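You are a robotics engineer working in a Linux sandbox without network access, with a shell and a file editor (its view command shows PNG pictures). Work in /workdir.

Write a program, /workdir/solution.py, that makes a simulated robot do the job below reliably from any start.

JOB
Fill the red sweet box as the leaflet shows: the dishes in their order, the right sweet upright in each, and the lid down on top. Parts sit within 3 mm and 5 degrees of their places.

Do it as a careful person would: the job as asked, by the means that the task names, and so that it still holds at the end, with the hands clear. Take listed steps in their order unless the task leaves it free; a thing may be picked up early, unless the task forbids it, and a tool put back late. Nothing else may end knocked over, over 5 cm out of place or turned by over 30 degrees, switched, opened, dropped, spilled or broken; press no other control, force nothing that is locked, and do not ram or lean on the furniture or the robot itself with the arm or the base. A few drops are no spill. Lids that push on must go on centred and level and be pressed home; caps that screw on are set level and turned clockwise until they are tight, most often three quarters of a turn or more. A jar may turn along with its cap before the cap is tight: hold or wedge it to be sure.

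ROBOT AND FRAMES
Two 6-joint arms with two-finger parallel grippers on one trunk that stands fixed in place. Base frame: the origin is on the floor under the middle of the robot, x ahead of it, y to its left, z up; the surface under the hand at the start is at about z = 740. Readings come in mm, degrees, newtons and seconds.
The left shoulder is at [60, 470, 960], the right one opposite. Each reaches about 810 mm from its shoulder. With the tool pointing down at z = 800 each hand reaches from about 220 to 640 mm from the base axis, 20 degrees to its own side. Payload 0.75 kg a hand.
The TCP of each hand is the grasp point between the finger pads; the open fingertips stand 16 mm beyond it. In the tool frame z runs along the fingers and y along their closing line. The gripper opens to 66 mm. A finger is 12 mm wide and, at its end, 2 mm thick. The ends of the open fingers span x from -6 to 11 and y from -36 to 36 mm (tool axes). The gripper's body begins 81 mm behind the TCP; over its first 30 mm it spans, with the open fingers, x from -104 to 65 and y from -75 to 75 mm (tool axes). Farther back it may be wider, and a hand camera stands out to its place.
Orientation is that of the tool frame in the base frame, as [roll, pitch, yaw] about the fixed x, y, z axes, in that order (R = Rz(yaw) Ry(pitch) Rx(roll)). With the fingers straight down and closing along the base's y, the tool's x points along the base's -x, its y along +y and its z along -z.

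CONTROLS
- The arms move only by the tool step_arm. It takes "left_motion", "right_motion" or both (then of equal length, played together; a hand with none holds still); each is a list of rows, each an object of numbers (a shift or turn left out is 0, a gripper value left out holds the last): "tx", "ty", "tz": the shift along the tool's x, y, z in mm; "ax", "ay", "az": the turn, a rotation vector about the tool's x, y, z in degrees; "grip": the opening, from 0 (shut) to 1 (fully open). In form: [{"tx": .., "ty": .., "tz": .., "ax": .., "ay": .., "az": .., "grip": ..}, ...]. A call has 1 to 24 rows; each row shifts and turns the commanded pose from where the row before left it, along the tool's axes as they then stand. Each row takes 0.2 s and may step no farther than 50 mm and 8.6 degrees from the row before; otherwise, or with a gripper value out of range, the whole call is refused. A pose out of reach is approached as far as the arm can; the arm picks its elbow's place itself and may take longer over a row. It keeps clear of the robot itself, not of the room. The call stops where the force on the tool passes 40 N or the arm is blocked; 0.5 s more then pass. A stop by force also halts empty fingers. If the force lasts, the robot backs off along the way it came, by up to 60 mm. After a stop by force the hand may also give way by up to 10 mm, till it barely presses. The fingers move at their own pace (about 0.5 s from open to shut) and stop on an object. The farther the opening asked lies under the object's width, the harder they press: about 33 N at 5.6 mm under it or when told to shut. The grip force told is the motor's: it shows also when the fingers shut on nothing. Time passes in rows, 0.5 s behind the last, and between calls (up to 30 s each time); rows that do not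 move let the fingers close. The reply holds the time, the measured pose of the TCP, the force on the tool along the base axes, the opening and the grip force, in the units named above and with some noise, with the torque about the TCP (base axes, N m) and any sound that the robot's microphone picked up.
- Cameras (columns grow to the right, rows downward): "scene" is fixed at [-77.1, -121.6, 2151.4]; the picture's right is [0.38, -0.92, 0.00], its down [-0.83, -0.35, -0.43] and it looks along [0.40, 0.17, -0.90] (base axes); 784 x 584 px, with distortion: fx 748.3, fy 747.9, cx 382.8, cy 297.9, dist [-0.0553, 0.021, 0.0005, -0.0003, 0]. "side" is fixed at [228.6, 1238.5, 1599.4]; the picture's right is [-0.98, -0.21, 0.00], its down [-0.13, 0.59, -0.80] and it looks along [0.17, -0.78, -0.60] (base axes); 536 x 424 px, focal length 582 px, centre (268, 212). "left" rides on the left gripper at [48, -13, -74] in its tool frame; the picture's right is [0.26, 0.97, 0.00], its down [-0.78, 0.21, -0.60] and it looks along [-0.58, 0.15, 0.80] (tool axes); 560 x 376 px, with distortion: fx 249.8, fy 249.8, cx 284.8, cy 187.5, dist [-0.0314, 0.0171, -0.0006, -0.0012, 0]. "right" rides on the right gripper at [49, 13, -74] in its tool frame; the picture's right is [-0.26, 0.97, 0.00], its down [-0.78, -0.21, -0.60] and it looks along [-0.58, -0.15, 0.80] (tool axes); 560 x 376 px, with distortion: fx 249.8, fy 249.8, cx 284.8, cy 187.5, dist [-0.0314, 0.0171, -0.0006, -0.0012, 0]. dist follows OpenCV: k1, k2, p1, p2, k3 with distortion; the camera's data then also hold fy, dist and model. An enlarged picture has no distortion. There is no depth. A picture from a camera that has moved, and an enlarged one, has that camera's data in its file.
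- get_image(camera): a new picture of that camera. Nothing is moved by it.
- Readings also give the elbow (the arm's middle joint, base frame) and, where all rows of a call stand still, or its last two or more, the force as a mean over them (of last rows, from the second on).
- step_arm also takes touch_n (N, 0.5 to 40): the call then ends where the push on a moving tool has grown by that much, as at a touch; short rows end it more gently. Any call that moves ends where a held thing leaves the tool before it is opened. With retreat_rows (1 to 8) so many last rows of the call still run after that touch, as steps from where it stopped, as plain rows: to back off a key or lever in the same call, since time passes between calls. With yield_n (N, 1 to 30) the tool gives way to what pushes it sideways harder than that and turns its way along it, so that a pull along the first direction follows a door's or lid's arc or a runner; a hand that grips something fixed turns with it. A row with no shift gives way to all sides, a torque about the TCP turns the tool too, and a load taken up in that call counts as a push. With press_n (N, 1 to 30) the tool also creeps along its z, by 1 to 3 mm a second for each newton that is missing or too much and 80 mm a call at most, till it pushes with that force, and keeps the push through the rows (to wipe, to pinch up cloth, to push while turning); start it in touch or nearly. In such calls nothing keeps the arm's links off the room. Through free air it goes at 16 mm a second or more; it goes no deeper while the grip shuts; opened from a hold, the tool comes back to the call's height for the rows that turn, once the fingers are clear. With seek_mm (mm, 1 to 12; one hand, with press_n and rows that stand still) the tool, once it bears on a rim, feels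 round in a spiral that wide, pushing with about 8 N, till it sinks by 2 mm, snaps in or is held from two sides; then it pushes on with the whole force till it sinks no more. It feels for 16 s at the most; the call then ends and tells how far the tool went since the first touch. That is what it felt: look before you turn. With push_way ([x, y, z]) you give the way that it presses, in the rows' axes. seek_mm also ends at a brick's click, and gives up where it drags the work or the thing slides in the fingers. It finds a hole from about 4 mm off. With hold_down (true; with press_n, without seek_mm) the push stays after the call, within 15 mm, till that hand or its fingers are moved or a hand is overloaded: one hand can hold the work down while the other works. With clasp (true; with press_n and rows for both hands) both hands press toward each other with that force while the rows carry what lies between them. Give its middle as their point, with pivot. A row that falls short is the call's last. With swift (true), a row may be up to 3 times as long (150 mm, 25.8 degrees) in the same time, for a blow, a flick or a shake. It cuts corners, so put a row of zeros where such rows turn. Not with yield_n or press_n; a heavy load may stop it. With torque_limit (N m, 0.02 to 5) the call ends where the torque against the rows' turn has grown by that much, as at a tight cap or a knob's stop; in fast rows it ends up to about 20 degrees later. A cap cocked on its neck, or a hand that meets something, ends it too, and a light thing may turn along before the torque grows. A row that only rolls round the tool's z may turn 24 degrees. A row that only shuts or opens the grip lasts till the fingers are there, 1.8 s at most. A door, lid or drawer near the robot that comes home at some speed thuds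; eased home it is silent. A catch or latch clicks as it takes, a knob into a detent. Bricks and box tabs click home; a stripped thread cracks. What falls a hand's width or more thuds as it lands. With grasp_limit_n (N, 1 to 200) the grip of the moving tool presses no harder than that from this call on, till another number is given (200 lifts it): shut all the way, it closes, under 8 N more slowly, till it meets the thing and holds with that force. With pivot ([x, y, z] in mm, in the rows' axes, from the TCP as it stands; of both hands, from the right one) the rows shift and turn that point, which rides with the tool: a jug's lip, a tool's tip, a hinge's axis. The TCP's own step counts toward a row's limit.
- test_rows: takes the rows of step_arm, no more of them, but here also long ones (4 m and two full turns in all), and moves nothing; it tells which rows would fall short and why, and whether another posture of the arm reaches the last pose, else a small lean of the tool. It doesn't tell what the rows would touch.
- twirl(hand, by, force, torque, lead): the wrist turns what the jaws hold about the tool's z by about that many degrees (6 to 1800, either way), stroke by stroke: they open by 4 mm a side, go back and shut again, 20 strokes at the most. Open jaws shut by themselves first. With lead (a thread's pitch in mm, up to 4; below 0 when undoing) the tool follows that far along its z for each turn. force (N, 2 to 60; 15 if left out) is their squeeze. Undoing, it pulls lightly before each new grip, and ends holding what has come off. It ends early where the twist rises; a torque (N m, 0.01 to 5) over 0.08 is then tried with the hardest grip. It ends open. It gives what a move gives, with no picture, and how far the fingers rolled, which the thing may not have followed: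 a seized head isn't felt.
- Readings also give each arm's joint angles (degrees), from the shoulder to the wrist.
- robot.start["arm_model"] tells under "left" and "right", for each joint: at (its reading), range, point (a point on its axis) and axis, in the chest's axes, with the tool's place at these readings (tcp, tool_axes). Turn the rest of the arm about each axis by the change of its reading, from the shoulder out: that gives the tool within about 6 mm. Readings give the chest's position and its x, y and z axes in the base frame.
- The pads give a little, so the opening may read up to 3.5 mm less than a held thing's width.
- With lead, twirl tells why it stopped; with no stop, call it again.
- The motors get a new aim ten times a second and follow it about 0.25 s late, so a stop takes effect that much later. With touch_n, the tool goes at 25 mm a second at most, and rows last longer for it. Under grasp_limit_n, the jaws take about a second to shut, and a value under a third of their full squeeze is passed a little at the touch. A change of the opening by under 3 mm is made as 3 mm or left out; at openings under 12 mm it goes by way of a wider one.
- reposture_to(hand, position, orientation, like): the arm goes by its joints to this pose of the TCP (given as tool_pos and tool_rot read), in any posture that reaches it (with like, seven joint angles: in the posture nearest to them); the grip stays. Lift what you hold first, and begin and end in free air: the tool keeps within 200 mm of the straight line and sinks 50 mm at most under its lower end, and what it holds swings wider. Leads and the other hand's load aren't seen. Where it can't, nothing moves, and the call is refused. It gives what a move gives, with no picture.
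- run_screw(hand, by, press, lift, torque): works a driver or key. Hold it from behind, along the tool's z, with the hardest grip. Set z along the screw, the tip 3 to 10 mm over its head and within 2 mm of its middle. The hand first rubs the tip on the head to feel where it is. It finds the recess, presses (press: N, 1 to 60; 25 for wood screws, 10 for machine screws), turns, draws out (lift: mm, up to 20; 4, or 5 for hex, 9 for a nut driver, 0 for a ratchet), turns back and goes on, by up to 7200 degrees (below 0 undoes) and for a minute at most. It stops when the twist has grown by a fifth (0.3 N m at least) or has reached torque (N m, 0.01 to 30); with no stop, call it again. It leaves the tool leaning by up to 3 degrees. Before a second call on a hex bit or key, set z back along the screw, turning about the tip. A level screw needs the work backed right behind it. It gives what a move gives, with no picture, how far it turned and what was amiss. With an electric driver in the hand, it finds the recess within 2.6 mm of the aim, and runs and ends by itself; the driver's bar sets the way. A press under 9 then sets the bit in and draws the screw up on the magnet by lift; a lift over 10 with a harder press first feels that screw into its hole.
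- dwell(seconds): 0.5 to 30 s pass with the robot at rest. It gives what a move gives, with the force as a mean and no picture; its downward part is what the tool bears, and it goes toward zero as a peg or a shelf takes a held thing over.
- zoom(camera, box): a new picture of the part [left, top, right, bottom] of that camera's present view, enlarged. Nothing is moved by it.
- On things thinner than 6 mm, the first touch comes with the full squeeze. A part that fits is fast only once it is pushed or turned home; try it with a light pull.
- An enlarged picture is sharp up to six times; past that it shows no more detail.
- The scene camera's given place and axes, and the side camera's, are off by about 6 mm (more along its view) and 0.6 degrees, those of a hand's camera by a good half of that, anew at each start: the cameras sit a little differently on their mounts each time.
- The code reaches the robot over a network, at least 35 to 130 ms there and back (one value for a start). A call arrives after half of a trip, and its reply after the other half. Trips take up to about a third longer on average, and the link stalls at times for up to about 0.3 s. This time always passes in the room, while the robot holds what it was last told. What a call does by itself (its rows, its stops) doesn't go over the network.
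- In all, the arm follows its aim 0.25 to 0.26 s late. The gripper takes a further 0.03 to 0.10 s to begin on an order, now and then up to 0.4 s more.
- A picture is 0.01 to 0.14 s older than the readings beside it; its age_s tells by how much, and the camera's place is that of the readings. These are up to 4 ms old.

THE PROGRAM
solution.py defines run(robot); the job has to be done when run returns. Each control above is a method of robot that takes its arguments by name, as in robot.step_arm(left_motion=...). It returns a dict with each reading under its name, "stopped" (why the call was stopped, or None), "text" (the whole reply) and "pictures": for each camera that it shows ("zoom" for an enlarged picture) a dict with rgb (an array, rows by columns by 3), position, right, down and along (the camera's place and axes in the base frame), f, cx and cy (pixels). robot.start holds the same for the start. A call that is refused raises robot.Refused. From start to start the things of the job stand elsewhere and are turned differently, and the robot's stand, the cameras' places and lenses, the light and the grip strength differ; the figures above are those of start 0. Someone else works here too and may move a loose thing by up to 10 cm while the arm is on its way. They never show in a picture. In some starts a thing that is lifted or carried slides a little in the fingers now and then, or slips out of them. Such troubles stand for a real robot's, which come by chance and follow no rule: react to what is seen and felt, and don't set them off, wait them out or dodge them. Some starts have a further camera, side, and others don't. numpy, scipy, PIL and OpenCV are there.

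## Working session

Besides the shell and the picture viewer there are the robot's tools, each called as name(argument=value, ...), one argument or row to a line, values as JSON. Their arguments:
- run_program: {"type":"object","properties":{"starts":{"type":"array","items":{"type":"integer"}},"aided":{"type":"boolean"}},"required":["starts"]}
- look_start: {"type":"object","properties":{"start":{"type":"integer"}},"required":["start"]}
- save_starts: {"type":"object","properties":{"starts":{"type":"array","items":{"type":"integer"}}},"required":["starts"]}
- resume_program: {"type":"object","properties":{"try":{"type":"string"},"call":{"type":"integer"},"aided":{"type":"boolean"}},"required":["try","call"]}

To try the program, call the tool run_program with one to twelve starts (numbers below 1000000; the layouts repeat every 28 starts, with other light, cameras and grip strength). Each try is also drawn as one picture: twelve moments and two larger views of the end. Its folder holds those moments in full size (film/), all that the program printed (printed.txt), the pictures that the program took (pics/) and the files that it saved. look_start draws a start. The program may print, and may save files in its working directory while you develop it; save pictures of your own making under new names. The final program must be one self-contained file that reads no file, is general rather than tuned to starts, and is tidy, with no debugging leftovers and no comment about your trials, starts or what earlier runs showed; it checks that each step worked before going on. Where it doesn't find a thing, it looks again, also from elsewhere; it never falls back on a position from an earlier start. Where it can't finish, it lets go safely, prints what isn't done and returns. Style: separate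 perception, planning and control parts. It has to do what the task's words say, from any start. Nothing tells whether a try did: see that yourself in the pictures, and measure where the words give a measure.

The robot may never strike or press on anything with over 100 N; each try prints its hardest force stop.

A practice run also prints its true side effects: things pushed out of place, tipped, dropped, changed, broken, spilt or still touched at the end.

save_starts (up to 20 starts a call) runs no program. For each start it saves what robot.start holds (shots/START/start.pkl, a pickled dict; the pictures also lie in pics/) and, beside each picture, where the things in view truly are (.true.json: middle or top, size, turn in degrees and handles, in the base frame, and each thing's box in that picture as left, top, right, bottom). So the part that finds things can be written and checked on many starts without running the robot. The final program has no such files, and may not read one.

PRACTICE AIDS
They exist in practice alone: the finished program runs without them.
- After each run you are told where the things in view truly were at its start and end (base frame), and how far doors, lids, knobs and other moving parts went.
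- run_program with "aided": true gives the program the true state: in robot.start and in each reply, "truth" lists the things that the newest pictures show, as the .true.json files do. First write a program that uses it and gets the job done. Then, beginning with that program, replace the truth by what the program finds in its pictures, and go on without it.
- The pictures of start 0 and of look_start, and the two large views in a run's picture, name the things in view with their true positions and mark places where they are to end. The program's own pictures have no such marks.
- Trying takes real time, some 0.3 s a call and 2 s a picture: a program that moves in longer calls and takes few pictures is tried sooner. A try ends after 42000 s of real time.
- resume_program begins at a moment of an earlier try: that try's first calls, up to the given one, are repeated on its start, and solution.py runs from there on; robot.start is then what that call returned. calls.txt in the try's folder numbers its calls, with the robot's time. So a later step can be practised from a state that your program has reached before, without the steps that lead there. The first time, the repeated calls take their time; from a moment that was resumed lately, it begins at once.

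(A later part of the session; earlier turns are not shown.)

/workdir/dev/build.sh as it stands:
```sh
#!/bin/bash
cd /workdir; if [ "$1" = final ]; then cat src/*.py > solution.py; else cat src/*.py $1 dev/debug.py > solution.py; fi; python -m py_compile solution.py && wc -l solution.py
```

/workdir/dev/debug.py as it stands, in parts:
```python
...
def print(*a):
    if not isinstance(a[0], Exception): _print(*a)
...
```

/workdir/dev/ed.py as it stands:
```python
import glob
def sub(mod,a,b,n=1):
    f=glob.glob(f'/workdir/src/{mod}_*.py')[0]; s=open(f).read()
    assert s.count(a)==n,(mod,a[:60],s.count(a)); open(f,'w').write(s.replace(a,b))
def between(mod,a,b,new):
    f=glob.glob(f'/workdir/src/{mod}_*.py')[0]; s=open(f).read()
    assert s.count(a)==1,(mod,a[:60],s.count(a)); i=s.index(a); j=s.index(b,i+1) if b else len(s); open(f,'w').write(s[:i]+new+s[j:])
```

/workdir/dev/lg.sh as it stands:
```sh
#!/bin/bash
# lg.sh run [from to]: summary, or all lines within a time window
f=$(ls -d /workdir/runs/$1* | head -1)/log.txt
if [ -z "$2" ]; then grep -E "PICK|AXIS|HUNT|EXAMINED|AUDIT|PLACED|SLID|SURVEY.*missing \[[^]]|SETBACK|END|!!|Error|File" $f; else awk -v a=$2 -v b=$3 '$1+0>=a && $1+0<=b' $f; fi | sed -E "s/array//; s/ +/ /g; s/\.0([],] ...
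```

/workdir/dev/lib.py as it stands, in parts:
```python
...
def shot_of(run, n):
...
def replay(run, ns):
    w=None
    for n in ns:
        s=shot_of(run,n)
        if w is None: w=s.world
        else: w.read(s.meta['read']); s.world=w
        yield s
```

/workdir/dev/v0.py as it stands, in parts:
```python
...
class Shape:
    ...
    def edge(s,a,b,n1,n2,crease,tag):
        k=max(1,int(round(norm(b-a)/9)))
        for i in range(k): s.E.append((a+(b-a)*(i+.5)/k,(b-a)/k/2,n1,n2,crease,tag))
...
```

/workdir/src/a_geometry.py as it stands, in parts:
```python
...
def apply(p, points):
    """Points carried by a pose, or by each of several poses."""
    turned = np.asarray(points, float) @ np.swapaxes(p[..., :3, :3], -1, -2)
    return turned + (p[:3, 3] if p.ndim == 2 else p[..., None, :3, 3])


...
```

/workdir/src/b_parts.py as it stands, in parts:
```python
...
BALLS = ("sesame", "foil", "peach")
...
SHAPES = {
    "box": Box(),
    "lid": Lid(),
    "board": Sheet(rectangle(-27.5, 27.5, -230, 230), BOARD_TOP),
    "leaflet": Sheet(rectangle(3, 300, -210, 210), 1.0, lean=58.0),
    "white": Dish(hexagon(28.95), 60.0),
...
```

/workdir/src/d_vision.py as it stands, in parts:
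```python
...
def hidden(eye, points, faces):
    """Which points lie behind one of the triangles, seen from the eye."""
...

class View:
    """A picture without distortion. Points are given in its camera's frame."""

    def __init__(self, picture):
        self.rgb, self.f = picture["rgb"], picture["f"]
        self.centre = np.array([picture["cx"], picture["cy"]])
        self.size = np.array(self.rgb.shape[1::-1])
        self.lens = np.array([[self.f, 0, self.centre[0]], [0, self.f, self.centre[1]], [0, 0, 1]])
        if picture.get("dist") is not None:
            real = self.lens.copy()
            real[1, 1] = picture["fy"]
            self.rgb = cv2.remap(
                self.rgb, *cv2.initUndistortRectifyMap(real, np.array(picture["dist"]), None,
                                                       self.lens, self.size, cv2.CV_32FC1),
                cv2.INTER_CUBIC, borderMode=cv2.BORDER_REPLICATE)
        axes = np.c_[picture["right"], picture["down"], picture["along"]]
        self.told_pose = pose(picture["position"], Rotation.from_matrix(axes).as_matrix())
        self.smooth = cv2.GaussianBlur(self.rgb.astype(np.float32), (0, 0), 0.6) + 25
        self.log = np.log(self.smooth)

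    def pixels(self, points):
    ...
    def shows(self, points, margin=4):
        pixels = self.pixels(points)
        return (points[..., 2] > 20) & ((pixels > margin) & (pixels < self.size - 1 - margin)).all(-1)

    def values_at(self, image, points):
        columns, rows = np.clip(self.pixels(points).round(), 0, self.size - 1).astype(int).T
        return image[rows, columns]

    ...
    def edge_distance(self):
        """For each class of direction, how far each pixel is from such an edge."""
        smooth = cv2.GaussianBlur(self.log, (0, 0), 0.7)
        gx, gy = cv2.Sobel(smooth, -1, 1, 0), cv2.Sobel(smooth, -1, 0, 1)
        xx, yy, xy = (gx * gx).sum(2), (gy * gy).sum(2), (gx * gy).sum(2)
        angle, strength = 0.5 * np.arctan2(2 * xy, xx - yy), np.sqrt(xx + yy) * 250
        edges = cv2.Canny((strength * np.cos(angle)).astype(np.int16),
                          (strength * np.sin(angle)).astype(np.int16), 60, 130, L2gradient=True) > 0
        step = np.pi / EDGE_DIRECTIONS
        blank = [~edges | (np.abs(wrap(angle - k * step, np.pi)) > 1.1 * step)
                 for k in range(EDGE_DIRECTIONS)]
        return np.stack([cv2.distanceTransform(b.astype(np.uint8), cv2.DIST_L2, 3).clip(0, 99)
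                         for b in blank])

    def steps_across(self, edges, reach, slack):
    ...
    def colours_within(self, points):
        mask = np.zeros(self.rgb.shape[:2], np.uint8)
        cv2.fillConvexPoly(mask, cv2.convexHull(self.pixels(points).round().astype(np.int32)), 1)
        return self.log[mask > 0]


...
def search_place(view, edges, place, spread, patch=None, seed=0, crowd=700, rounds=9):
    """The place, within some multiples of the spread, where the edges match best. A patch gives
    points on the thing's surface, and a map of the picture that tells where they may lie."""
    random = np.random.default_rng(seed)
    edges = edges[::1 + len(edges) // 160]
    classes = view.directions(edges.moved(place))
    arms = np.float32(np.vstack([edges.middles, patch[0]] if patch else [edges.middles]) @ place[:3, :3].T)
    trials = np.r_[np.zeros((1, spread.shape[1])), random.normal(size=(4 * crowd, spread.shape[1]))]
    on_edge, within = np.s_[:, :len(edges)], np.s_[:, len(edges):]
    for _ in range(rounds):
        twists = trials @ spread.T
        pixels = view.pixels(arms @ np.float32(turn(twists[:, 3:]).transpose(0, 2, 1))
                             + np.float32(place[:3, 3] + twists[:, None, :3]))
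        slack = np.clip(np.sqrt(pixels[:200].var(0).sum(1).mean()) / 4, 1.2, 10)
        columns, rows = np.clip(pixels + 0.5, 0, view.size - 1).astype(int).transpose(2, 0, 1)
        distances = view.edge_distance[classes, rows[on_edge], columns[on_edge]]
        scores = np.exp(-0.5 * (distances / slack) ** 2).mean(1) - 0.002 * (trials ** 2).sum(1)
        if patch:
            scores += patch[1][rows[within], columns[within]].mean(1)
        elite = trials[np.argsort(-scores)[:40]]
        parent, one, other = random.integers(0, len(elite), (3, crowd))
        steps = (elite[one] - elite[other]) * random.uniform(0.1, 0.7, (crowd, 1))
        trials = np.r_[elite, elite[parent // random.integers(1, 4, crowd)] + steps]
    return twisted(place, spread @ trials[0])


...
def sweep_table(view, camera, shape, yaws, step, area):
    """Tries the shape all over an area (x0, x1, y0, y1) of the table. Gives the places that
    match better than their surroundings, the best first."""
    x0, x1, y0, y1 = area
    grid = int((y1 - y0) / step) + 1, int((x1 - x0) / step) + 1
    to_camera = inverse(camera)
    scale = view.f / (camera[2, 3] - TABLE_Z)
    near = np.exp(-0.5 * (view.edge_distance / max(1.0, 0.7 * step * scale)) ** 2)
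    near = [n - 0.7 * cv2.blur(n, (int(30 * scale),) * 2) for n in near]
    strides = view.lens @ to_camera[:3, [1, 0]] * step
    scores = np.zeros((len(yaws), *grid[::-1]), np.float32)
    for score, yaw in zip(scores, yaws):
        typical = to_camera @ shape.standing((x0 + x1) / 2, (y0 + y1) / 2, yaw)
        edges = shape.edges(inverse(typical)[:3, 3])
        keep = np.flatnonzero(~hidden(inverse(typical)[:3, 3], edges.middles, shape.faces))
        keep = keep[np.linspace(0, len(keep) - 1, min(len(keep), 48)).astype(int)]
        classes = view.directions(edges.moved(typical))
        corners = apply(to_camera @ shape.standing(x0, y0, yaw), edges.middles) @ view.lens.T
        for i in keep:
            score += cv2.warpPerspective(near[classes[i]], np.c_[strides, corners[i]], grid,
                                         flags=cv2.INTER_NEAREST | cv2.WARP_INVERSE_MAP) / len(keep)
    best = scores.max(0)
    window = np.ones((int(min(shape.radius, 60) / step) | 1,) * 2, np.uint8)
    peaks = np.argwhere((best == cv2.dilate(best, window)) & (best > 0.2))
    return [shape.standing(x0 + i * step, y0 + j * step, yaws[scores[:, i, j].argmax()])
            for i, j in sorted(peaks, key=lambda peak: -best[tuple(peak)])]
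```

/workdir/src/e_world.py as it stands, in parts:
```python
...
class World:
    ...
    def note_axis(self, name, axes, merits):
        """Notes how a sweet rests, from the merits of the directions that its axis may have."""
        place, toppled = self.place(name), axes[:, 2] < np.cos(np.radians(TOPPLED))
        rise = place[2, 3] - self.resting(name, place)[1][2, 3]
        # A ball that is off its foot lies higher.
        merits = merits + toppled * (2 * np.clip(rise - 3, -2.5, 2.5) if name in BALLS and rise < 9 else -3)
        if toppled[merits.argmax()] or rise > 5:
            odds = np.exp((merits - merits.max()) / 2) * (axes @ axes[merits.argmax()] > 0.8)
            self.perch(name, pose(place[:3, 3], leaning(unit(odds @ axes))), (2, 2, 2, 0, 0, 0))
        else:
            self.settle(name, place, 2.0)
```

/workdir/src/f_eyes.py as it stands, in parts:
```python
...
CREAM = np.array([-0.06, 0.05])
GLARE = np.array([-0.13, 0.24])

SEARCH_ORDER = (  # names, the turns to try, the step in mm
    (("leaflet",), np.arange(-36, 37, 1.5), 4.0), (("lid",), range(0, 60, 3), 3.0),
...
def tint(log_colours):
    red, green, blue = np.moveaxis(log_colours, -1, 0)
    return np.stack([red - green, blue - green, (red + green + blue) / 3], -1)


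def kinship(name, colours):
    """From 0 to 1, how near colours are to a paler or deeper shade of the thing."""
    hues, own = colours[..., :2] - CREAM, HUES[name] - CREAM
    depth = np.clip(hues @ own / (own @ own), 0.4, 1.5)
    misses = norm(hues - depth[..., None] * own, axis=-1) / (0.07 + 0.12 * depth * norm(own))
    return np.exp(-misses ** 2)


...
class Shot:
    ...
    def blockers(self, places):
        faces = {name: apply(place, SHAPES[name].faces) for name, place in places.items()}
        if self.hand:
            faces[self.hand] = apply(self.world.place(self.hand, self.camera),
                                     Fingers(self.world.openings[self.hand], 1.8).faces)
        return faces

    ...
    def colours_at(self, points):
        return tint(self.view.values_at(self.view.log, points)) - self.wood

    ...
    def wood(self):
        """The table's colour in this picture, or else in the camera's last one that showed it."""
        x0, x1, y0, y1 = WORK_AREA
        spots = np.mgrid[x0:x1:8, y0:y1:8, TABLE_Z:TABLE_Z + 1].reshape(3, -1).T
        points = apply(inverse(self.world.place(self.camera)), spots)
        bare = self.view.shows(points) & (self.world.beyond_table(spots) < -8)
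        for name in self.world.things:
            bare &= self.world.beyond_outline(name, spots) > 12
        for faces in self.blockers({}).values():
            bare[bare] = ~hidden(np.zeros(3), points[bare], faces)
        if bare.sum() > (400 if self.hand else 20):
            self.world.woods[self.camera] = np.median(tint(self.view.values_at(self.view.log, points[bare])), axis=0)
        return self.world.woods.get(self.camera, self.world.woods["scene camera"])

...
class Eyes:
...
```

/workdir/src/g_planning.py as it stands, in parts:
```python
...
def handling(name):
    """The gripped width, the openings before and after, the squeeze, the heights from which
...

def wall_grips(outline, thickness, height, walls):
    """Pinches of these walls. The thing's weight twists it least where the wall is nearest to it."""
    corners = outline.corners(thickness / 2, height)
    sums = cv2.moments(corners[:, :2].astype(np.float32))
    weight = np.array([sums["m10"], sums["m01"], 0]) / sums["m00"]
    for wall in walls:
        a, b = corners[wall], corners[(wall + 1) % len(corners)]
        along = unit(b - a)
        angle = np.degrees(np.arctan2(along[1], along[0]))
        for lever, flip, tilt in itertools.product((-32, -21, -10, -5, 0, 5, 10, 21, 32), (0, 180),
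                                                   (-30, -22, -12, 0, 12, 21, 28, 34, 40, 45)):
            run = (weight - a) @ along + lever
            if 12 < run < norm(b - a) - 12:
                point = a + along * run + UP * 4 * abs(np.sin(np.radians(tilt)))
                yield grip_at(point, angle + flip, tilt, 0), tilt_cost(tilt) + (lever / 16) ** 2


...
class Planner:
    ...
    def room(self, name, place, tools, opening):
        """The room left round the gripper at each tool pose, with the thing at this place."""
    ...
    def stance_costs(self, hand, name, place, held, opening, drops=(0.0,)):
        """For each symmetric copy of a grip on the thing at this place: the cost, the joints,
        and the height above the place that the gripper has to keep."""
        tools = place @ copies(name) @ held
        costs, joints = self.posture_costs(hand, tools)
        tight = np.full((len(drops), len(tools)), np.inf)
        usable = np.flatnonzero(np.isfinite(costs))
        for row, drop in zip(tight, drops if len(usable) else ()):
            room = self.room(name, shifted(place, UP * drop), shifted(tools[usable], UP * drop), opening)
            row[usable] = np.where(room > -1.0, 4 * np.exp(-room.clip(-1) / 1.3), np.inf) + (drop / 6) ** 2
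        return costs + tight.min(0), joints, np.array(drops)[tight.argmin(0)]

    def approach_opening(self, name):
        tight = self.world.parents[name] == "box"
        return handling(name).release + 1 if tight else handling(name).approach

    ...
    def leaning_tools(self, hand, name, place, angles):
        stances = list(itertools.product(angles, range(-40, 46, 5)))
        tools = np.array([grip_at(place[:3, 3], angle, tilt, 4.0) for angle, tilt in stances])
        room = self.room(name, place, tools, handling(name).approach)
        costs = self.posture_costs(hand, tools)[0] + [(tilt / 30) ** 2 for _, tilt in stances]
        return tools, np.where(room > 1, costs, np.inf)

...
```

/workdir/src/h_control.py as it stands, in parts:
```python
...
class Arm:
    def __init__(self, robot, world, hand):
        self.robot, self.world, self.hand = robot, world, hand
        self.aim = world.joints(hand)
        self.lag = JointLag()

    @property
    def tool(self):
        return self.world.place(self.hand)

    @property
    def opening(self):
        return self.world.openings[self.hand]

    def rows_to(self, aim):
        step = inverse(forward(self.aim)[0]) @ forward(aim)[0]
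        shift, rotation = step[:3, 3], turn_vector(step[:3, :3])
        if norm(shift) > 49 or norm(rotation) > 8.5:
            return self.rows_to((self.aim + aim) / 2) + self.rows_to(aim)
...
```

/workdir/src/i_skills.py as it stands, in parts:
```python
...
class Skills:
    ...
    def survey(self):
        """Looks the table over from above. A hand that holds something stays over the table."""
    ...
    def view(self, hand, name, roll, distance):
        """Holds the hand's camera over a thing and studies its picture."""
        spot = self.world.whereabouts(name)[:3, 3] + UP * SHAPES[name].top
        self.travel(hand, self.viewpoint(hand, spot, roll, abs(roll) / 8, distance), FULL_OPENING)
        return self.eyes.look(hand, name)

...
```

```bash
cd /workdir && dev/lg.sh 015_start4 | grep -vE "HUNT.*False|AXIS" | sed -E 's/ lean.*//; s/foot=.*tilt/tilt/' | cut -c1-120
```

```text
 77.8 c57 PICK white left tilt 12 cost 1.9 to box at [317.9 106.1 740. ]
 112.1 c80 PLACED white [ 0.1, -0.6, -0.8, 0.1, 0.4], TRUE r=1.0 a=30.0 tilt=0 yaw=1
 118.5 c84 PICK green left tilt 0 cost 2.0 to box at [567. 216.8 740. ]
 153.5 c106 PLACED green [ 0.1, -0. , -0.3, 0.8, 0.3], TRUE r=61.9 a=1.1 tilt=0 yaw=1
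 158.1 c110 PICK yellow left tilt -12 cost 2.8 to box at [355.1 224.4 740. ]
 196.4 c134 PLACED yellow [-0.7, 0.4, -0. , 0.3, -0.1], TRUE r=63.1 a=0.6 tilt=0 yaw=0
 201.6 c138 PICK pink left tilt 0 cost 7.5 to [332. 186.] at [536.2 403.9 740. ]
 238.9 c157 PLACED pink [ 0.8 -1.3 0. 0. 0. 0.1]
 242.9 c161 PICK pink left tilt 34 cost 3.7 to box at [332.7 184.7 740. ]
 281.4 c185 PLACED pink [ 0.1, 0.2, -0. , 0.4, -0.1], TRUE r=63.0 a=0.0 tilt=0 yaw=0
 286.9 c189 PICK orange left tilt 0 cost 6.0 to [536. 408.] at [475.7 241. 740. ]
 325.5 c208 PLACED orange [-1.1 -0.8 -0. -0. -0. 0.2]
 330.7 c212 SLIDE box left [-61.3 131.4 0. ] [524.8 27.5 740.2] 30.3
 357.4 c223 SLID [462. 153.8 740.2] 29.6
 357.4 c223 PICK purple left tilt 40 cost 10.7 to [530. 564.] at [743.9 271.8 739.9]
 406.8 c243 PLACED purple [ 0.2 -1.3 -0. -0. -0. -1.1]
 411.9 c247 PICK purple left tilt 0 cost 0.6 to box at [530.3 562.9 740. ]
 446.0 c270 PLACED purple [-0.6, -0.4, -0.6, 0.5, 0.1], TRUE r=62.8 a=0.7 tilt=0 yaw=0
 450.5 c274 PICK orange left tilt 0 cost 0.4 to box at [534.9 407.4 740. ]
 483.3 c295 PLACED orange [-0. , 0.4, -0.2, 0.4, -0.1], TRUE r=63.1 a=0.6 tilt=0 yaw=0
 487.3 c299 PICK blue left tilt 0 cost 1.0 to box at [352.2 381. 740. ]
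 527.2 c324 PLACED blue [0.9, 0.6, 0.3, 0.4, 0.1], TRUE r=63.0 a=-0.9 tilt=0 yaw=0
 549.9 c338 PICK mooncake right tilt 10 cost 7.6 to [410. 0.] at [ 345.4 -470.2 749.5]
 584.3 c358 PLACED mooncake [ 0.3 -2.8 0. -0. 0. 0. ]
 589.1 c362 PICK mooncake left tilt 10 cost 2.9 to box at [410.1 -2.7 749.5]
 644.3 c396 PLACED mooncake [ 0.5, -0.8, -0.1, 0. , 0. ], TRUE r=1.4 a=15.0 tilt=0 yaw=25
 666.9 c409 PICK taro right tilt 0 cost 6.5 to [410. -54.] at [ 335.6 -376.3 755. ]
 697.1 c427 PLACED taro [-0. -2.1 0. 0. 0. -0. ]
 701.6 c431 PICK taro left tilt 28 cost 2.4 to box at [409.8 -56. 749. ]
 751.0 c462 PLACED taro [-0.5, 0.1, -0.1, 0. , 0. ], TRUE r=61.4 a=-0.3 tilt=0 yaw=-22
 774.0 c475 PICK tea right tilt 28 cost 8.5 to [404. 0.] at [ 651.3 -143.8 749. ]
 805.5 c493 PLACED tea [ 0.6 -1.5 0. -0. -0. 0. ]
 811.0 c497 PICK tea left tilt -10 cost 2.2 to box at [404.6 -1.4 749. ]
 863.8 c531 PLACED tea [-1.6, 1.7, -0.1, 0. , -0. ], TRUE r=61.0 a=-0.9 tilt=0 yaw=28
 863.8 c531 PICK tea left tilt -10 cost 5.7 to box at [523. 154.4 757.7]
 906.3 c556 PLACED tea [ 0.3, -0.1, -0.2, 0. , 0. ], TRUE r=63.0 a=-0.9 tilt=0 yaw=28
 935.2 c572 PICK sesame right tilt 10 cost 6.9 to [404. 0.] at [ 533.3 -212.4 751.3]
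 966.0 c590 PLACED sesame [ 1.8 -0.4 -0. 0. 0. 0. ]
 970.9 c594 PICK sesame left tilt 10 cost 2.4 to box at [405.8 -0.3 751.3]
1013.6 c621 PLACED sesame [ 0.5, -0.5, -0.2, 0. , -0. ], TRUE r=62.0 a=-0.0 tilt=0 yaw=-9
1036.1 c634 PICK foil left tilt 0 cost 2.9 to box at [332.7 3.1 755. ]
1083.3 c664 PLACED foil [ -0.4, 0. , 0.7, 128.9, 0. ], TRUE r=61.9 a=1.1 tilt=0 yaw=19
1083.3 c664 SETBACK there is no way to move foil
1130.7 c693 PICK peach left tilt 10 cost 3.9 to box at [316. -70.6 753.5]
1188.6 c727 PLACED peach [ 0.9, -0.3, -0.2, 0. , 0. ], TRUE r=62.8 a=0.7 tilt=0 yaw=28
1212.0 c740 PICK almond right tilt 28 cost 4.6 to box at [ 372.6 -256.1 754.5]
1293.3 c786 PLACED almond [-0.9, 0.3, -0.2, 0. , 0. ], TRUE r=64.1 a=-1.0 tilt=0 yaw=26
1329.0 c805 EXAMINED green [430.4 208.2 745.5] 0 30 TRUE [429, 208, 758] 0 30.0
1355.5 c823 SETBACK white is not where it was
1360.5 c842 SURVEY p399 missing [white]
1378.5 c844 HUNT p400 white [462.5, 153.8, 744.6], 1, 89 TRUE [461, 154, 758] 0 149.0
1403.9 c860 SETBACK white is not where it was
1410.6 c877 SURVEY p427 missing [white]
1485.0 c914 SETBACK white is nowhere to be seen
1517.5 c942 EXAMINED white [462.5 153.7 745. ] 0 29 TRUE [461, 154, 758] 0 149.0
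1530.8 c949 AUDIT True
1530.8 c949 PICK lid right tilt 0 cost 6.0 to [332. -66.] at [ 525.7 -368.1 740.2]
1564.1 c969 PLACED lid [ 1.4 0.8 6.6 -0. 0.2 59.8]
1568.3 c972 PICK lid left tilt 15 cost 1.9 to box at [333.4 -65. 746.6]
1603.3 c997 PLACED lid [-0. , -0.3, -0.1, 0.1, -0.3], TRUE r=1.4 a=15.0 tilt=0 yaw=0
1608.7 c999 END real 2032 cpu 285
```

```bash
cd /workdir && for s in 4 6 11; do dev/lg.sh 015_start$s | grep -E "AXIS" | awk '{printf "%s %s/%s/%s b%s>%s T%s; ", substr($4,1,3),int($6),int($8),int($10),$12,$14,$16}'; echo; done; dev/lg.sh 015_start4 1293 1356 | grep -E " p[0-9]+ l" | cut -c1-150 | head -24;  dev/lg.sh 015_start4 1060 1084 | grep -E " p[0-9]+ l" | cut -c1-60
```

```text
moo 40/40/34 b0>0 T0; moo 34/34/28 b0>0 T0; tar 43/43/29 b3>0 T0; tar 38/38/29 b1>0 T0; tea 41/41/30 b0>0 T0; tea 46/46/30 b1>0 T0; tea 45/45/29 b1>0 T0; ses 682/685/683 b32>0 T0; ses 630/630/625 b9>0 T0; foi 741/741/742 b180>0 T0; foi 610/615/623 b129>129 T0; foi 645/641/645 b129>0 T0; pea 1064/1064/960 b17>17 T18; pea 1104/1104/970 b0>0 T0; alm 14/23/14 b0>0 T0; alm 21/22/16 b19>0 T0; 
moo 38/38/34 b0>0 T0; moo 35/35/28 b1>0 T0; tar 42/42/29 b0>0 T0; tar 43/43/29 b0>0 T0; tea 38/38/28 b12>12 T12; tea 37/37/30 b1>0 T0; ses 641/642/637 b13>0 T0; ses 577/579/573 b9>0 T0; foi 756/756/756 b180>0 T0; foi 632/638/647 b118>123 T0; foi 662/656/662 b123>124 T0; foi 667/662/668 b51>46 T0; foi 645/642/648 b59>51 T0; foi 648/640/648 b51>50 T0; foi 649/642/650 b61>56 T0; foi 653/647/655 b126>125 T0; foi 685/681/685 b51>0 T0; foi 636/640/648 b51>50 T0; foi 655/651/656 b51>48 T0; foi 647/644/650 b51>50 T0; 
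moo 35/35/22 b16>13 T13; moo 32/32/27 b0>0 T0; tar 38/38/28 b18>14 T14; tar 42/42/29 b1>0 T0; tea 40/40/28 b18>15 T14; tea 39/39/29 b1>0 T0; ses 637/637/633 b9>0 T0; ses 602/603/597 b9>0 T0; foi 753/753/754 b180>0 T0; foi 629/635/643 b56>53 T0; foi 647/640/648 b56>53 T0; foi 650/644/651 b51>51 T0; foi 649/643/650 b51>50 T0; foi 642/636/645 b56>53 T0; foi 647/641/649 b56>53 T0; foi 645/638/645 b56>53 T0; foi 648/642/649 b51>51 T0; foi 640/635/641 b51>51 T0; foi 645/639/647 b56>53 T0; foi 647/641/648 b56>53 T0; foi 647/641/648 b51>51 T0; 
1293.3 c785 p357 l box66 orange65 purple59 blue77 green77 yellow66 white77 board51 almond55 peach92 mooncake58 sesame69 taro59 foil57
1293.3 c786 p358 l box77 orange81 purple63 almond74
1304.5 c791 p361 l box72 blue77 green73 orange82 yellow79 purple69 pink70 white80 board71 mooncake64 sesame77 almond47 foil87 taro59 peach62 tea57
1309.1 c793 p362 l box69 yellow84 green75 pink74 blue69 purple73 orange69 white69 leaflet95 board56 mooncake66 taro58 peach65 tea64 almond44 sesame77 
1317.0 c796 p363 l box67 purple76 orange76 pink71 blue71 yellow73 green67 white77 mooncake57 peach91 almond39 tea68 taro59 sesame76 foil74
1319.2 c798 p364 l box70 green78 blue80 yellow78 pink70 purple80 white79 mooncake65 taro82 sesame71 tea64 foil56
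1319.2 c799 p365 l box72 green68 blue78 yellow76 white91 mooncake75 taro77 sesame87 foil81
1324.1 c801 p366 l box71 green75 blue71 yellow78 pink67 purple71 white80 board69 mooncake62 sesame66 foil70 taro60 peach68 tea52
1324.1 c802 p367 l box64 green66 blue62 yellow87 white84 mooncake69 sesame79 foil89 taro78
1329.0 c804 p368 l box71 green78 yellow76 blue87 pink63 orange68 purple79 white78 board63 mooncake66 taro60 foil90 tea58 sesame73 almond40
1329.0 c805 p369 l box70 green67 yellow72 blue82 pink87 white84 mooncake71 taro74 foil88 tea84
1331.7 c807 p370 l box64 yellow83 green71 pink65 blue65 purple71 orange65 white76 board61 mooncake68 taro62 tea65 peach64 foil92 almond48 sesame77
1331.7 c808 p371 l box73 yellow96 green86 pink74 blue84 purple76 white84 mooncake74 tea76 peach89 foil84 sesame85
1336.5 c810 p372 l box68 blue67 green67 orange74 yellow76 purple75 pink71 white81 leaflet82 board61 mooncake60 sesame62 foil79 almond49 taro61 peach59
1336.5 c811 p373 l box82 blue85 green76 orange92 yellow83 purple89 pink93 white85 mooncake66 sesame86 foil88 almond63 taro75 peach74 tea80
1341.4 c813 p374 l box67 purple78 orange73 pink69 blue65 yellow70 green72 white81 mooncake58 peach85 almond36 tea88 taro66 sesame68 foil77
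1341.4 c814 p375 l box74 purple83 orange94 pink74 blue60 yellow76 green91 white88 mooncake70 peach73 tea64 sesame86 foil84
1345.3 c816 p376 l box71 blue73 orange77 green70 purple78 yellow76 pink68 white88 mooncake62 almond45 sesame70 peach64 foil76 taro58 tea63
1345.3 c817 p377 l box77 blue81 orange76 green73 purple73 yellow87 pink77 white90 mooncake71 almond76 sesame86 peach84 foil86 taro79 tea72
1349.9 c819 p378 l box72 green76 yellow81 blue79 orange73 pink68 purple71 white82 mooncake62 taro63 foil94 sesame69 tea57 peach60 almond50
1349.9 c820 p379 l box83 green83 yellow88 blue92 orange86 pink77 white89 mooncake68 taro75 sesame88 tea74 almond74
1355.5 c822 p380 l box65 yellow82 green70 pink68 blue67 purple72 orange62 white75 board64 mooncake65 taro60 tea64 peach65 almond50 foil87 sesame72
1355.5 c823 p381 l box71 yellow87 green74 pink74 blue83 purple74 orange96 white81 mooncake70 taro78 tea81 peach89 foil84 sesame88
1063.1 c651 p291 l box65 green60 blue70 yellow80 pink70 whit
1068.9 c655 p292 l box64 green68 blue64 yellow71 orange70 pi
1073.2 c657 p293 l box67 green79 blue64 yellow76 pink70 whit
1073.2 c658 p294 l box77 green86 foil91
1078.2 c660 p295 l box67 green72 blue69 yellow71 pink70 purp
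1078.2 c661 p296 l box75 green83 blue76 foil88
1083.3 c663 p297 l box68 green73 yellow73 blue74 pink67 oran
1083.3 c664 p298 l box81 green82 foil81
```

```bash
cd /workdir && python dev/crop.py 015_start4 4 280 294:foil 296:foil 298:foil 371:white 373:white 375:white 361:box 362:box raw; cd dev; python - <<'E'
from lib import *
for n in (361,362,363,371,373,375):
    s=shot_of('015_start4',n); A={k:p for k,p in s.meta['after'].items() if k in SHAPES}; bl=s.blockers(A); out=[]
    for k in ('white','green'):
        pts=apply(A[k],SHAPES[k].surface); ok=s.view.shows(pts)
        for fc in bl.values(): ok&=~hidden(np.zeros(3),pts,fc)
        c=s.colours_at(pts[ok]); out+=[k,np.median(c,0),round(kinship(k,c).mean(),2)]
    print(n,s.wood,*out)
E
```

```text
361 [ 0.1  -0.25  5.48] white [ 0.05  0.04 -0.6 ] 0.1 green [-0.15 -0.23 -0.68] 0.1
362 [ 0.02 -0.25  5.53] white [ 0.08  0.09 -0.19] 0.06 green [-0.05 -0.07 -0.48] 0.18
363 [ 0.07 -0.25  5.5 ] white [ 0.06  0.05 -0.5 ] 0.07 green [-0.12 -0.37 -1.04] 0.21
371 [ 0.07 -0.25  5.5 ] white [ 0.04  0.11 -0.41] 0.13 green [-0.07 -0.12 -0.69] 0.09
373 [ 0.07 -0.25  5.5 ] white [ 0.07  0.07 -0.81] 0.07 green [-0.41 -0.38 -1.14] 0.42
375 [ 0.07 -0.25  5.5 ] white [ 0.06  0.08 -0.76] 0.09 green [-0.15 -0.35 -1.38] 0.31
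```

View /workdir/dev/m1.png

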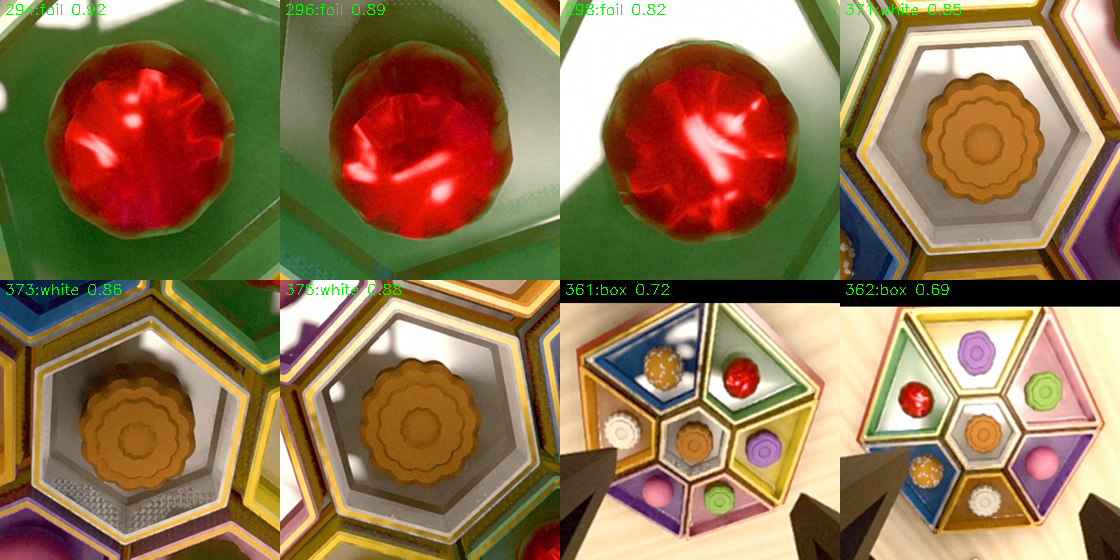

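```bash
cd /workdir/dev && cat > t36.py <<'E'
from lib import *
import resource
run=sys.argv[1]; S=list(replay(run,range(1,17))); w=S[0].world; e=Eyes.__new__(Eyes); e.world=w; it=iter(S); print(S[3].view.size); e.shoot=lambda *a: next(it)
t=time.time(); e.survey(list(SHAPES)); print([k for k in SHAPES if k not in w.things],time.time()-t,resource.getrusage(0).ru_maxrss//1024,'MB')
E
python t36.py 015_start15; cat > e.py <<'E'
from ed import *
sub('d','''        return np.stack([cv2.distanceTransform(b.astype(np.uint8), cv2.DIST_L2, 3).clip(0, 99)
                         for b in blank])
''','''        return np.stack([cv2.convertScaleAbs(cv2.distanceTransform(np.uint8(b), cv2.DIST_L2, 3), alpha=4)
                         for b in blank])
''')
sub('d','''how far each pixel is from such an edge."""''','''how many quarter pixels each pixel is from such an edge."""''')
sub('d','''class View:''','''def closeness(slack):
    """A table that turns quarter pixels from an edge into a score from 1 to 0."""
    return np.float32(np.exp(-0.5 * (np.arange(256) / 4 / slack) ** 2).round(6))


class View:''')
sub('d','np.exp(-0.5 * (distances / slack) ** 2).mean(1)','closeness(slack)[distances].mean(1)')
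sub('d','''    near = np.exp(-0.5 * (view.edge_distance / max(1.0, 0.7 * step * scale)) ** 2)
''','''    near = (closeness(max(1.0, 0.7 * step * scale))[distances] for distances in view.edge_distance)
''')
sub('d','''        self.log = np.log(self.smooth)
''','''
    @property
    def log(self):
        return cv2.log(self.smooth)
''')
sub('d','return self.log[mask > 0]','return np.log(self.smooth[mask > 0])')
sub('f','''        return tint(self.view.values_at(self.view.log, points)) - self.wood''','''        return tint(np.log(self.view.values_at(self.view.smooth, points))) - self.wood''')
sub('f','''            self.world.woods[self.camera] = np.median(tint(self.view.values_at(self.view.log, points[bare])), axis=0)
''','''            colours = tint(np.log(self.view.values_at(self.view.smooth, points[bare])))
            self.world.woods[self.camera] = np.median(colours, axis=0)
''')
sub('f','''        for faces in self.blockers({}).values():
            bare[bare] = ~hidden(np.zeros(3), points[bare], faces)
''','''        for faces in self.blockers({}).values():
            bare &= self.view.values_at(self.view.rgb, points).max(1) < OVEREXPOSED
            bare[bare] = ~hidden(np.zeros(3), points[bare], faces)
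''')
sub('f','''GLARE = np.array([-0.13, 0.24])
''','''GLARE = np.array([-0.13, 0.24])
OVEREXPOSED = 230
''')
sub('e','''        merits = merits + toppled * (2 * np.clip(rise - 3, -2.5, 2.5) if name in BALLS and rise < 9 else -3)
''','''        merits = merits + toppled * (2 * np.clip(rise - 3, -2.5, 2.5) if name in BALLS and rise < 9 else -3)
        # Foil mirrors its surroundings, so its outline tells little.
        merits = merits - toppled * 25 * (name == "foil")
''')
sub('g','''        room = self.room(name, place, tools, handling(name).approach)
''','''        room = self.room(name, place, tools, self.approach_opening(name))
''')
sub('g','''        return tools, np.where(room > 1, costs, np.inf)''','''        return tools, costs + tightness(room)''')
sub('g','''np.where(room > -1.0, 4 * np.exp(-room.clip(-1) / 1.3), np.inf) + (drop / 6) ** 2''','''tightness(room) + (drop / 6) ** 2''')
sub('g','''def wall_grips(''','''def tightness(room):
    return np.where(room > -1.5, 4 * np.exp(-room.clip(-1.5) / 1.3), np.inf)


def wall_grips(''')
E
python e.py; python t36.py 015_start15; python - <<'E'
from lib import *
import collections
# hue of wood against its brightness, hand and scene
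for run in ('015_start4','015_start6','015_start11','014_start42'):
    B=collections.defaultdict(list)
    for n in range(1,330,4):
        try: s=shot_of(run,n)
        except Exception: continue
        if s.hand=='right': continue
        s.world.woods={'scene camera':None}; w=s.wood
        if w is not None: B[s.camera[:2],round(w[2]*4)/4].append(w[:2])
    print(run,*[f"{k[0]}{k[1]}:{len(v)}{np.mean(v,0)}" for k,v in sorted(B.items())])
E
```

```text
[784 585]
[] 19.85618829727173 712 MB
[784 585]
[] 15.35575819015503 317 MB
015_start4 le5.25:1[ 0.19 -0.25] sc5.25:19[ 0.17 -0.25]
015_start6 le5.0:15[ 0.15 -0.24] le5.25:17[ 0.15 -0.25] sc4.75:1[ 0.15 -0.24] sc5.0:12[ 0.15 -0.23] sc5.25:6[ 0.15 -0.22]
015_start11 le5.0:4[ 0.14 -0.23] le5.25:22[ 0.14 -0.24] sc5.0:7[ 0.15 -0.24] sc5.25:16[ 0.14 -0.23]
014_start42 le4.75:1[ 0.15 -0.24] le5.0:1[ 0.16 -0.27] le5.25:23[ 0.16 -0.26] sc5.0:29[ 0.14 -0.25] sc5.25:15[ 0.14 -0.24]
```

```bash
cd /workdir
for s in 6 11; do dev/lg.sh 015_start$s | grep -E "SETBACK|!!|EXAMINED" | grep -v foil | cut -c1-150; done; dev/build.sh
```

```text
 287.7 c185 SETBACK purple is not where it was
 478.1 c303 EXAMINED blue [457.3 266.6 745. ] 1 75 TRUE [459, 266, 758] 0 74.0
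2401 solution.py
```

run_program(
  starts=[1,8,9,15,17,2],
  aided=true,
)

```text
start 1: the program ran to its end; ended at 1161 s after 809 calls; force stops 0; side effects: none; picture: runs/016_start1/film.png
truly, at the start (base frame, mm): lacquer sweet box middle [531.0, 8.0, 748.0], turned 83.0 degrees; white centre dish middle [386.0, 125.0, 753.0], turned 71.0 degrees; pink fan dish middle [595.0, 345.0, 753.0], turned -119.0 degrees; yellow fan dish middle [420.0, 258.0, 753.0], turned -44.0 degrees; green fan dish middle [638.0, 195.0, 753.0], turned 112.0 degrees; blue fan dish middle [485.0, 434.0, 753.0], turned 76.0 degrees; orange fan dish middle [527.0, 221.0, 753.0], turned -90.0 degrees; purple fan dish middle [734.0, 327.0, 753.0], turned 92.0 degrees; small mooncake middle [308.0, -43.0, 749.0], turned 9.0 degrees; green tea cake middle [587.0, -206.0, 749.0], turned -148.0 degrees; taro cake middle [307.0, -331.0, 755.0], turned -142.0 degrees; red foil sweet middle [328.0, 32.0, 753.0], turned -38.0 degrees; sesame ball middle [454.0, -181.0, 753.0], turned -67.0 degrees; almond cake middle [321.0, -259.0, 754.0], turned 39.0 degrees; peach bun middle [315.0, -96.0, 757.0], turned 6.0 degrees; sweet box lid middle [543.0, -398.0, 770.0], turned -83.0 degrees
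truly, at the end (base frame, mm): lacquer sweet box middle [480.0, 181.0, 748.0], turned 82.0 degrees; white centre dish middle [479.0, 181.0, 758.0], turned 142.0 degrees; pink fan dish middle [542.0, 173.0, 758.0], turned -98.0 degrees; yellow fan dish middle [517.0, 230.0, 758.0], turned -38.0 degrees; green fan dish middle [456.0, 239.0, 758.0], turned 23.0 degrees; blue fan dish middle [418.0, 190.0, 758.0], turned 83.0 degrees; orange fan dish middle [442.0, 132.0, 758.0], turned 142.0 degrees; purple fan dish middle [503.0, 124.0, 758.0], turned -158.0 degrees; small mooncake middle [479.0, 180.0, 758.0], turned 26.0 degrees; green tea cake middle [541.0, 174.0, 758.0], turned -102.0 degrees; taro cake middle [518.0, 231.0, 758.0], turned -90.0 degrees; red foil sweet middle [457.0, 239.0, 759.0], turned -1.0 degrees; sesame ball middle [419.0, 189.0, 762.0], turned -31.0 degrees; almond cake middle [442.0, 132.0, 757.0], turned 109.0 degrees; peach bun middle [503.0, 123.0, 763.0], turned 42.0 degrees; sweet box lid middle [481.0, 181.0, 779.0], turned -38.0 degrees
The box is filled and shut.

start 8: the program ran to its end; ended at 1013 s after 720 calls; force stops 0; side effects: none; picture: runs/016_start8/film.png
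truly, at the start (base frame, mm): lacquer sweet box middle [594.0, 79.0, 748.0], turned -70.0 degrees; white centre dish middle [358.0, 143.0, 753.0], turned -87.0 degrees; pink fan dish middle [453.0, 452.0, 753.0], turned -77.0 degrees; yellow fan dish middle [351.0, 288.0, 753.0], turned -109.0 degrees; green fan dish middle [625.0, 287.0, 753.0], turned -12.0 degrees; blue fan dish middle [348.0, 435.0, 753.0], turned -125.0 degrees; orange fan dish middle [475.0, 288.0, 753.0], turned -45.0 degrees; purple fan dish middle [596.0, 478.0, 753.0], turned 51.0 degrees; small mooncake middle [446.0, -207.0, 754.0], turned -21.0 degrees; green tea cake middle [387.0, 0.0, 752.0], turned 124.0 degrees; taro cake middle [456.0, -55.0, 755.0], turned -81.0 degrees; red foil sweet middle [389.0, 73.0, 756.0], turned 57.0 degrees; sesame ball middle [411.0, -98.0, 755.0], turned -104.0 degrees; almond cake middle [466.0, -354.0, 748.0], turned 16.0 degrees; peach bun middle [419.0, 169.0, 754.0], turned 106.0 degrees; sweet box lid middle [643.0, -221.0, 770.0], turned -78.0 degrees
truly, at the end (base frame, mm): lacquer sweet box middle [549.0, 323.0, 748.0], turned -72.0 degrees; white centre dish middle [549.0, 323.0, 758.0], turned -72.0 degrees; pink fan dish middle [607.0, 342.0, 758.0], turned -72.0 degrees; yellow fan dish middle [561.0, 385.0, 758.0], turned -12.0 degrees; green fan dish middle [503.0, 365.0, 758.0], turned 48.0 degrees; blue fan dish middle [490.0, 304.0, 758.0], turned 107.0 degrees; orange fan dish middle [537.0, 262.0, 758.0], turned 168.0 degrees; purple fan dish middle [594.0, 280.0, 758.0], turned -132.0 degrees; small mooncake middle [548.0, 322.0, 758.0], turned -31.0 degrees; green tea cake middle [607.0, 343.0, 758.0], turned -174.0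 degrees; taro cake middle [562.0, 384.0, 758.0], turned -100.0 degrees; red foil sweet middle [503.0, 365.0, 759.0], turned 96.0 degrees; sesame ball middle [490.0, 303.0, 762.0], turned -70.0 degrees; almond cake middle [536.0, 262.0, 757.0], turned 79.0 degrees; peach bun middle [595.0, 280.0, 763.0], turned 135.0 degrees; sweet box lid middle [548.0, 323.0, 779.0], turned -12.0 degrees
The box is filled and shut.

start 9: the program ran to its end; ended at 1093 s after 782 calls; force stops 0; side effects: none; picture: runs/016_start9/film.png
truly, at the start (base frame, mm): lacquer sweet box middle [553.0, 75.0, 748.0], turned -91.0 degrees; white centre dish middle [370.0, 171.0, 753.0], turned -78.0 degrees; pink fan dish middle [516.0, 421.0, 753.0], turned -88.0 degrees; yellow fan dish middle [384.0, 275.0, 753.0], turned -6.0 degrees; green fan dish middle [621.0, 314.0, 753.0], turned -68.0 degrees; blue fan dish middle [367.0, 400.0, 753.0], turned -104.0 degrees; orange fan dish middle [521.0, 297.0, 753.0], turned -83.0 degrees; purple fan dish middle [622.0, 454.0, 753.0], turned 71.0 degrees; small mooncake middle [370.0, -253.0, 755.0], turned 116.0 degrees; green tea cake middle [339.0, -11.0, 749.0], turned -7.0 degrees; taro cake middle [402.0, -423.0, 749.0], turned -174.0 degrees; red foil sweet middle [362.0, 81.0, 756.0], turned 83.0 degrees; sesame ball middle [373.0, -169.0, 759.0], turned 19.0 degrees; almond cake middle [399.0, -318.0, 754.0], turned 94.0 degrees; peach bun middle [431.0, -109.0, 757.0], turned -123.0 degrees; sweet box lid middle [582.0, -252.0, 770.0], turned -83.0 degrees
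truly, at the end (base frame, mm): lacquer sweet box middle [516.0, 241.0, 748.0], turned -93.0 degrees; white centre dish middle [516.0, 241.0, 758.0], turned -93.0 degrees; pink fan dish middle [579.0, 237.0, 758.0], turned -93.0 degrees; yellow fan dish middle [550.0, 293.0, 758.0], turned -33.0 degrees; green fan dish middle [489.0, 297.0, 758.0], turned 27.0 degrees; blue fan dish middle [454.0, 244.0, 758.0], turned 87.0 degrees; orange fan dish middle [482.0, 188.0, 758.0], turned 147.0 degrees; purple fan dish middle [545.0, 186.0, 758.0], turned -153.0 degrees; small mooncake middle [517.0, 241.0, 758.0], turned 83.0 degrees; green tea cake middle [578.0, 237.0, 758.0], turned 35.0 degrees; taro cake middle [550.0, 294.0, 758.0], turned -132.0 degrees; red foil sweet middle [488.0, 297.0, 759.0], turned 111.0 degrees; sesame ball middle [454.0, 244.0, 762.0], turned 61.0 degrees; almond cake middle [483.0, 188.0, 757.0], turned 158.0 degrees; peach bun middle [544.0, 186.0, 763.0], turned -65.0 degrees; sweet box lid middle [516.0, 240.0, 779.0], turned -33.0 degrees
The box is filled and shut.

start 15: the program ran to its end; ended at 568 s after 340 calls; force stops 0; side effects: none; picture: runs/016_start15/film.png
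truly, at the start (base frame, mm): lacquer sweet box middle [492.0, 3.0, 748.0], turned -96.0 degrees; white centre dish middle [345.0, 121.0, 753.0], turned 11.0 degrees; pink fan dish middle [560.0, 417.0, 753.0], turned -114.0 degrees; yellow fan dish middle [392.0, 247.0, 753.0], turned -108.0 degrees; green fan dish middle [618.0, 248.0, 753.0], turned -81.0 degrees; blue fan dish middle [429.0, 374.0, 753.0], turned 59.0 degrees; orange fan dish middle [507.0, 212.0, 753.0], turned -99.0 degrees; purple fan dish middle [743.0, 341.0, 753.0], turned -127.0 degrees; small mooncake middle [337.0, -548.0, 749.0], turned -172.0 degrees; green tea cake middle [287.0, -42.0, 753.0], turned 147.0 degrees; taro cake middle [251.0, -229.0, 749.0], turned -100.0 degrees; red foil sweet middle [286.0, 20.0, 750.0], turned 33.0 degrees; sesame ball middle [311.0, -252.0, 759.0], turned 140.0 degrees; almond cake middle [331.0, -307.0, 753.0], turned -82.0 degrees; peach bun middle [315.0, -162.0, 760.0], turned 132.0 degrees; sweet box lid middle [473.0, -288.0, 770.0], turned -96.0 degrees
truly, at the end (base frame, mm): lacquer sweet box middle [455.0, 155.0, 748.0], turned -97.0 degrees; white centre dish middle [455.0, 154.0, 758.0], turned 83.0 degrees; pink fan dish middle [518.0, 146.0, 758.0], turned -97.0 degrees; yellow fan dish middle [493.0, 204.0, 758.0], turned -37.0 degrees; green fan dish middle [431.0, 213.0, 758.0], turned 23.0 degrees; blue fan dish middle [429.0, 374.0, 753.0], turned 59.0 degrees; orange fan dish middle [534.0, 533.0, 753.0], turned -45.0 degrees; purple fan dish middle [743.0, 341.0, 753.0], turned -127.0 degrees; small mooncake middle [337.0, -548.0, 749.0], turned -172.0 degrees; green tea cake middle [287.0, -42.0, 753.0], turned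 147.0 degrees; taro cake middle [251.0, -229.0, 749.0], turned -100.0 degrees; red foil sweet middle [286.0, 20.0, 750.0], turned 33.0 degrees; sesame ball middle [311.0, -252.0, 759.0], turned 140.0 degrees; almond cake middle [331.0, -307.0, 753.0], turned -82.0 degrees; peach bun middle [315.0, -162.0, 760.0], turned 132.0 degrees; sweet box lid middle [473.0, -288.0, 770.0], turned -96.0 degrees
Not in place: purple, orange, blue, mooncake, taro, tea, sesame, foil, peach, almond, lid

start 17: the program ran to its end; ended at 1740 s after 1330 calls; force stops 2, the hardest at 41 N; side effects: none; picture: runs/016_start17/film.png
truly, at the start (base frame, mm): lacquer sweet box middle [531.0, -30.0, 748.0], turned -104.0 degrees; white centre dish middle [362.0, 105.0, 753.0], turned -90.0 degrees; pink fan dish middle [562.0, 338.0, 753.0], turned -110.0 degrees; yellow fan dish middle [409.0, 261.0, 753.0], turned 6.0 degrees; green fan dish middle [635.0, 209.0, 753.0], turned -88.0 degrees; blue fan dish middle [435.0, 399.0, 753.0], turned -101.0 degrees; orange fan dish middle [528.0, 180.0, 753.0], turned -103.0 degrees; purple fan dish middle [754.0, 347.0, 753.0], turned 25.0 degrees; small mooncake middle [308.0, -281.0, 755.0], turned -51.0 degrees; green tea cake middle [271.0, -376.0, 753.0], turned -7.0 degrees; taro cake middle [428.0, -542.0, 749.0], turned -23.0 degrees; red foil sweet middle [377.0, 1.0, 756.0], turned -100.0 degrees; sesame ball middle [321.0, -198.0, 759.0], turned -113.0 degrees; almond cake middle [256.0, -497.0, 748.0], turned 68.0 degrees; peach bun middle [270.0, -113.0, 754.0], turned -85.0 degrees; sweet box lid middle [485.0, -314.0, 770.0], turned -96.0 degrees
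truly, at the end (base frame, mm): lacquer sweet box middle [487.0, 184.0, 748.0], turned -106.0 degrees; white centre dish middle [487.0, 185.0, 758.0], turned -106.0 degrees; pink fan dish middle [547.0, 167.0, 758.0], turned -106.0 degrees; yellow fan dish middle [532.0, 228.0, 758.0], turned -46.0 degrees; green fan dish middle [473.0, 244.0, 758.0], turned 14.0 degrees; blue fan dish middle [427.0, 202.0, 758.0], turned 74.0 degrees; orange fan dish middle [442.0, 141.0, 758.0], turned 134.0 degrees; purple fan dish middle [503.0, 124.0, 758.0], turned -166.0 degrees; small mooncake middle [536.0, 419.0, 759.0], turned -157.0 degrees; green tea cake middle [545.0, 396.0, 749.0], turned -131.0 degrees; taro cake middle [531.0, 227.0, 758.0], turned 21.0 degrees; red foil sweet middle [473.0, 245.0, 759.0], turned -64.0 degrees; sesame ball middle [427.0, 201.0, 762.0], turned -85.0 degrees; almond cake middle [256.0, -497.0, 748.0], turned 68.0 degrees; peach bun middle [270.0, -113.0, 754.0], turned -85.0 degrees; sweet box lid middle [485.0, -314.0, 770.0], turned -96.0 degrees
Not in place: peach, almond, lid

start 2: the program ran to its end; ended at 1119 s after 770 calls; force stops 0; side effects: none; picture: runs/016_start2/film.png
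truly, at the start (base frame, mm): lacquer sweet box middle [523.0, 72.0, 748.0], turned -89.0 degrees; white centre dish middle [346.0, 203.0, 753.0], turned 175.0 degrees; pink fan dish middle [540.0, 449.0, 753.0], turned -95.0 degrees; yellow fan dish middle [393.0, 307.0, 753.0], turned 50.0 degrees; green fan dish middle [636.0, 310.0, 753.0], turned -122.0 degrees; blue fan dish middle [446.0, 489.0, 753.0], turned -81.0 degrees; orange fan dish middle [514.0, 330.0, 753.0], turned -90.0 degrees; purple fan dish middle [751.0, 467.0, 753.0], turned 0.0 degrees; small mooncake middle [372.0, -179.0, 754.0], turned -15.0 degrees; green tea cake middle [374.0, -261.0, 749.0], turned 78.0 degrees; taro cake middle [309.0, -87.0, 753.0], turned 139.0 degrees; red foil sweet middle [319.0, 77.0, 752.0], turned 12.0 degrees; sesame ball middle [304.0, 13.0, 753.0], turned -62.0 degrees; almond cake middle [401.0, -423.0, 748.0], turned 71.0 degrees; peach bun middle [302.0, -153.0, 757.0], turned 128.0 degrees; sweet box lid middle [528.0, -203.0, 770.0], turned -98.0 degrees
truly, at the end (base frame, mm): lacquer sweet box middle [500.0, 173.0, 748.0], turned -89.0 degrees; white centre dish middle [499.0, 174.0, 758.0], turned -149.0 degrees; pink fan dish middle [562.0, 174.0, 758.0], turned -89.0 degrees; yellow fan dish middle [531.0, 228.0, 758.0], turned -29.0 degrees; green fan dish middle [468.0, 226.0, 758.0], turned 31.0 degrees; blue fan dish middle [437.0, 172.0, 758.0], turned 91.0 degrees; orange fan dish middle [469.0, 120.0, 758.0], turned 151.0 degrees; purple fan dish middle [531.0, 120.0, 758.0], turned -149.0 degrees; small mooncake middle [499.0, 174.0, 758.0], turned 27.0 degrees; green tea cake middle [562.0, 174.0, 758.0], turned 124.0 degrees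; taro cake middle [530.0, 228.0, 758.0], turned 148.0 degrees; red foil sweet middle [468.0, 226.0, 759.0], turned 94.0 degrees; sesame ball middle [437.0, 172.0, 762.0], turned -39.0 degrees; almond cake middle [469.0, 120.0, 757.0], turned 154.0 degrees; peach bun middle [532.0, 120.0, 763.0], turned 141.0 degrees; sweet box lid middle [499.0, 172.0, 779.0], turned -29.0 degrees
The box is filled and shut.
```

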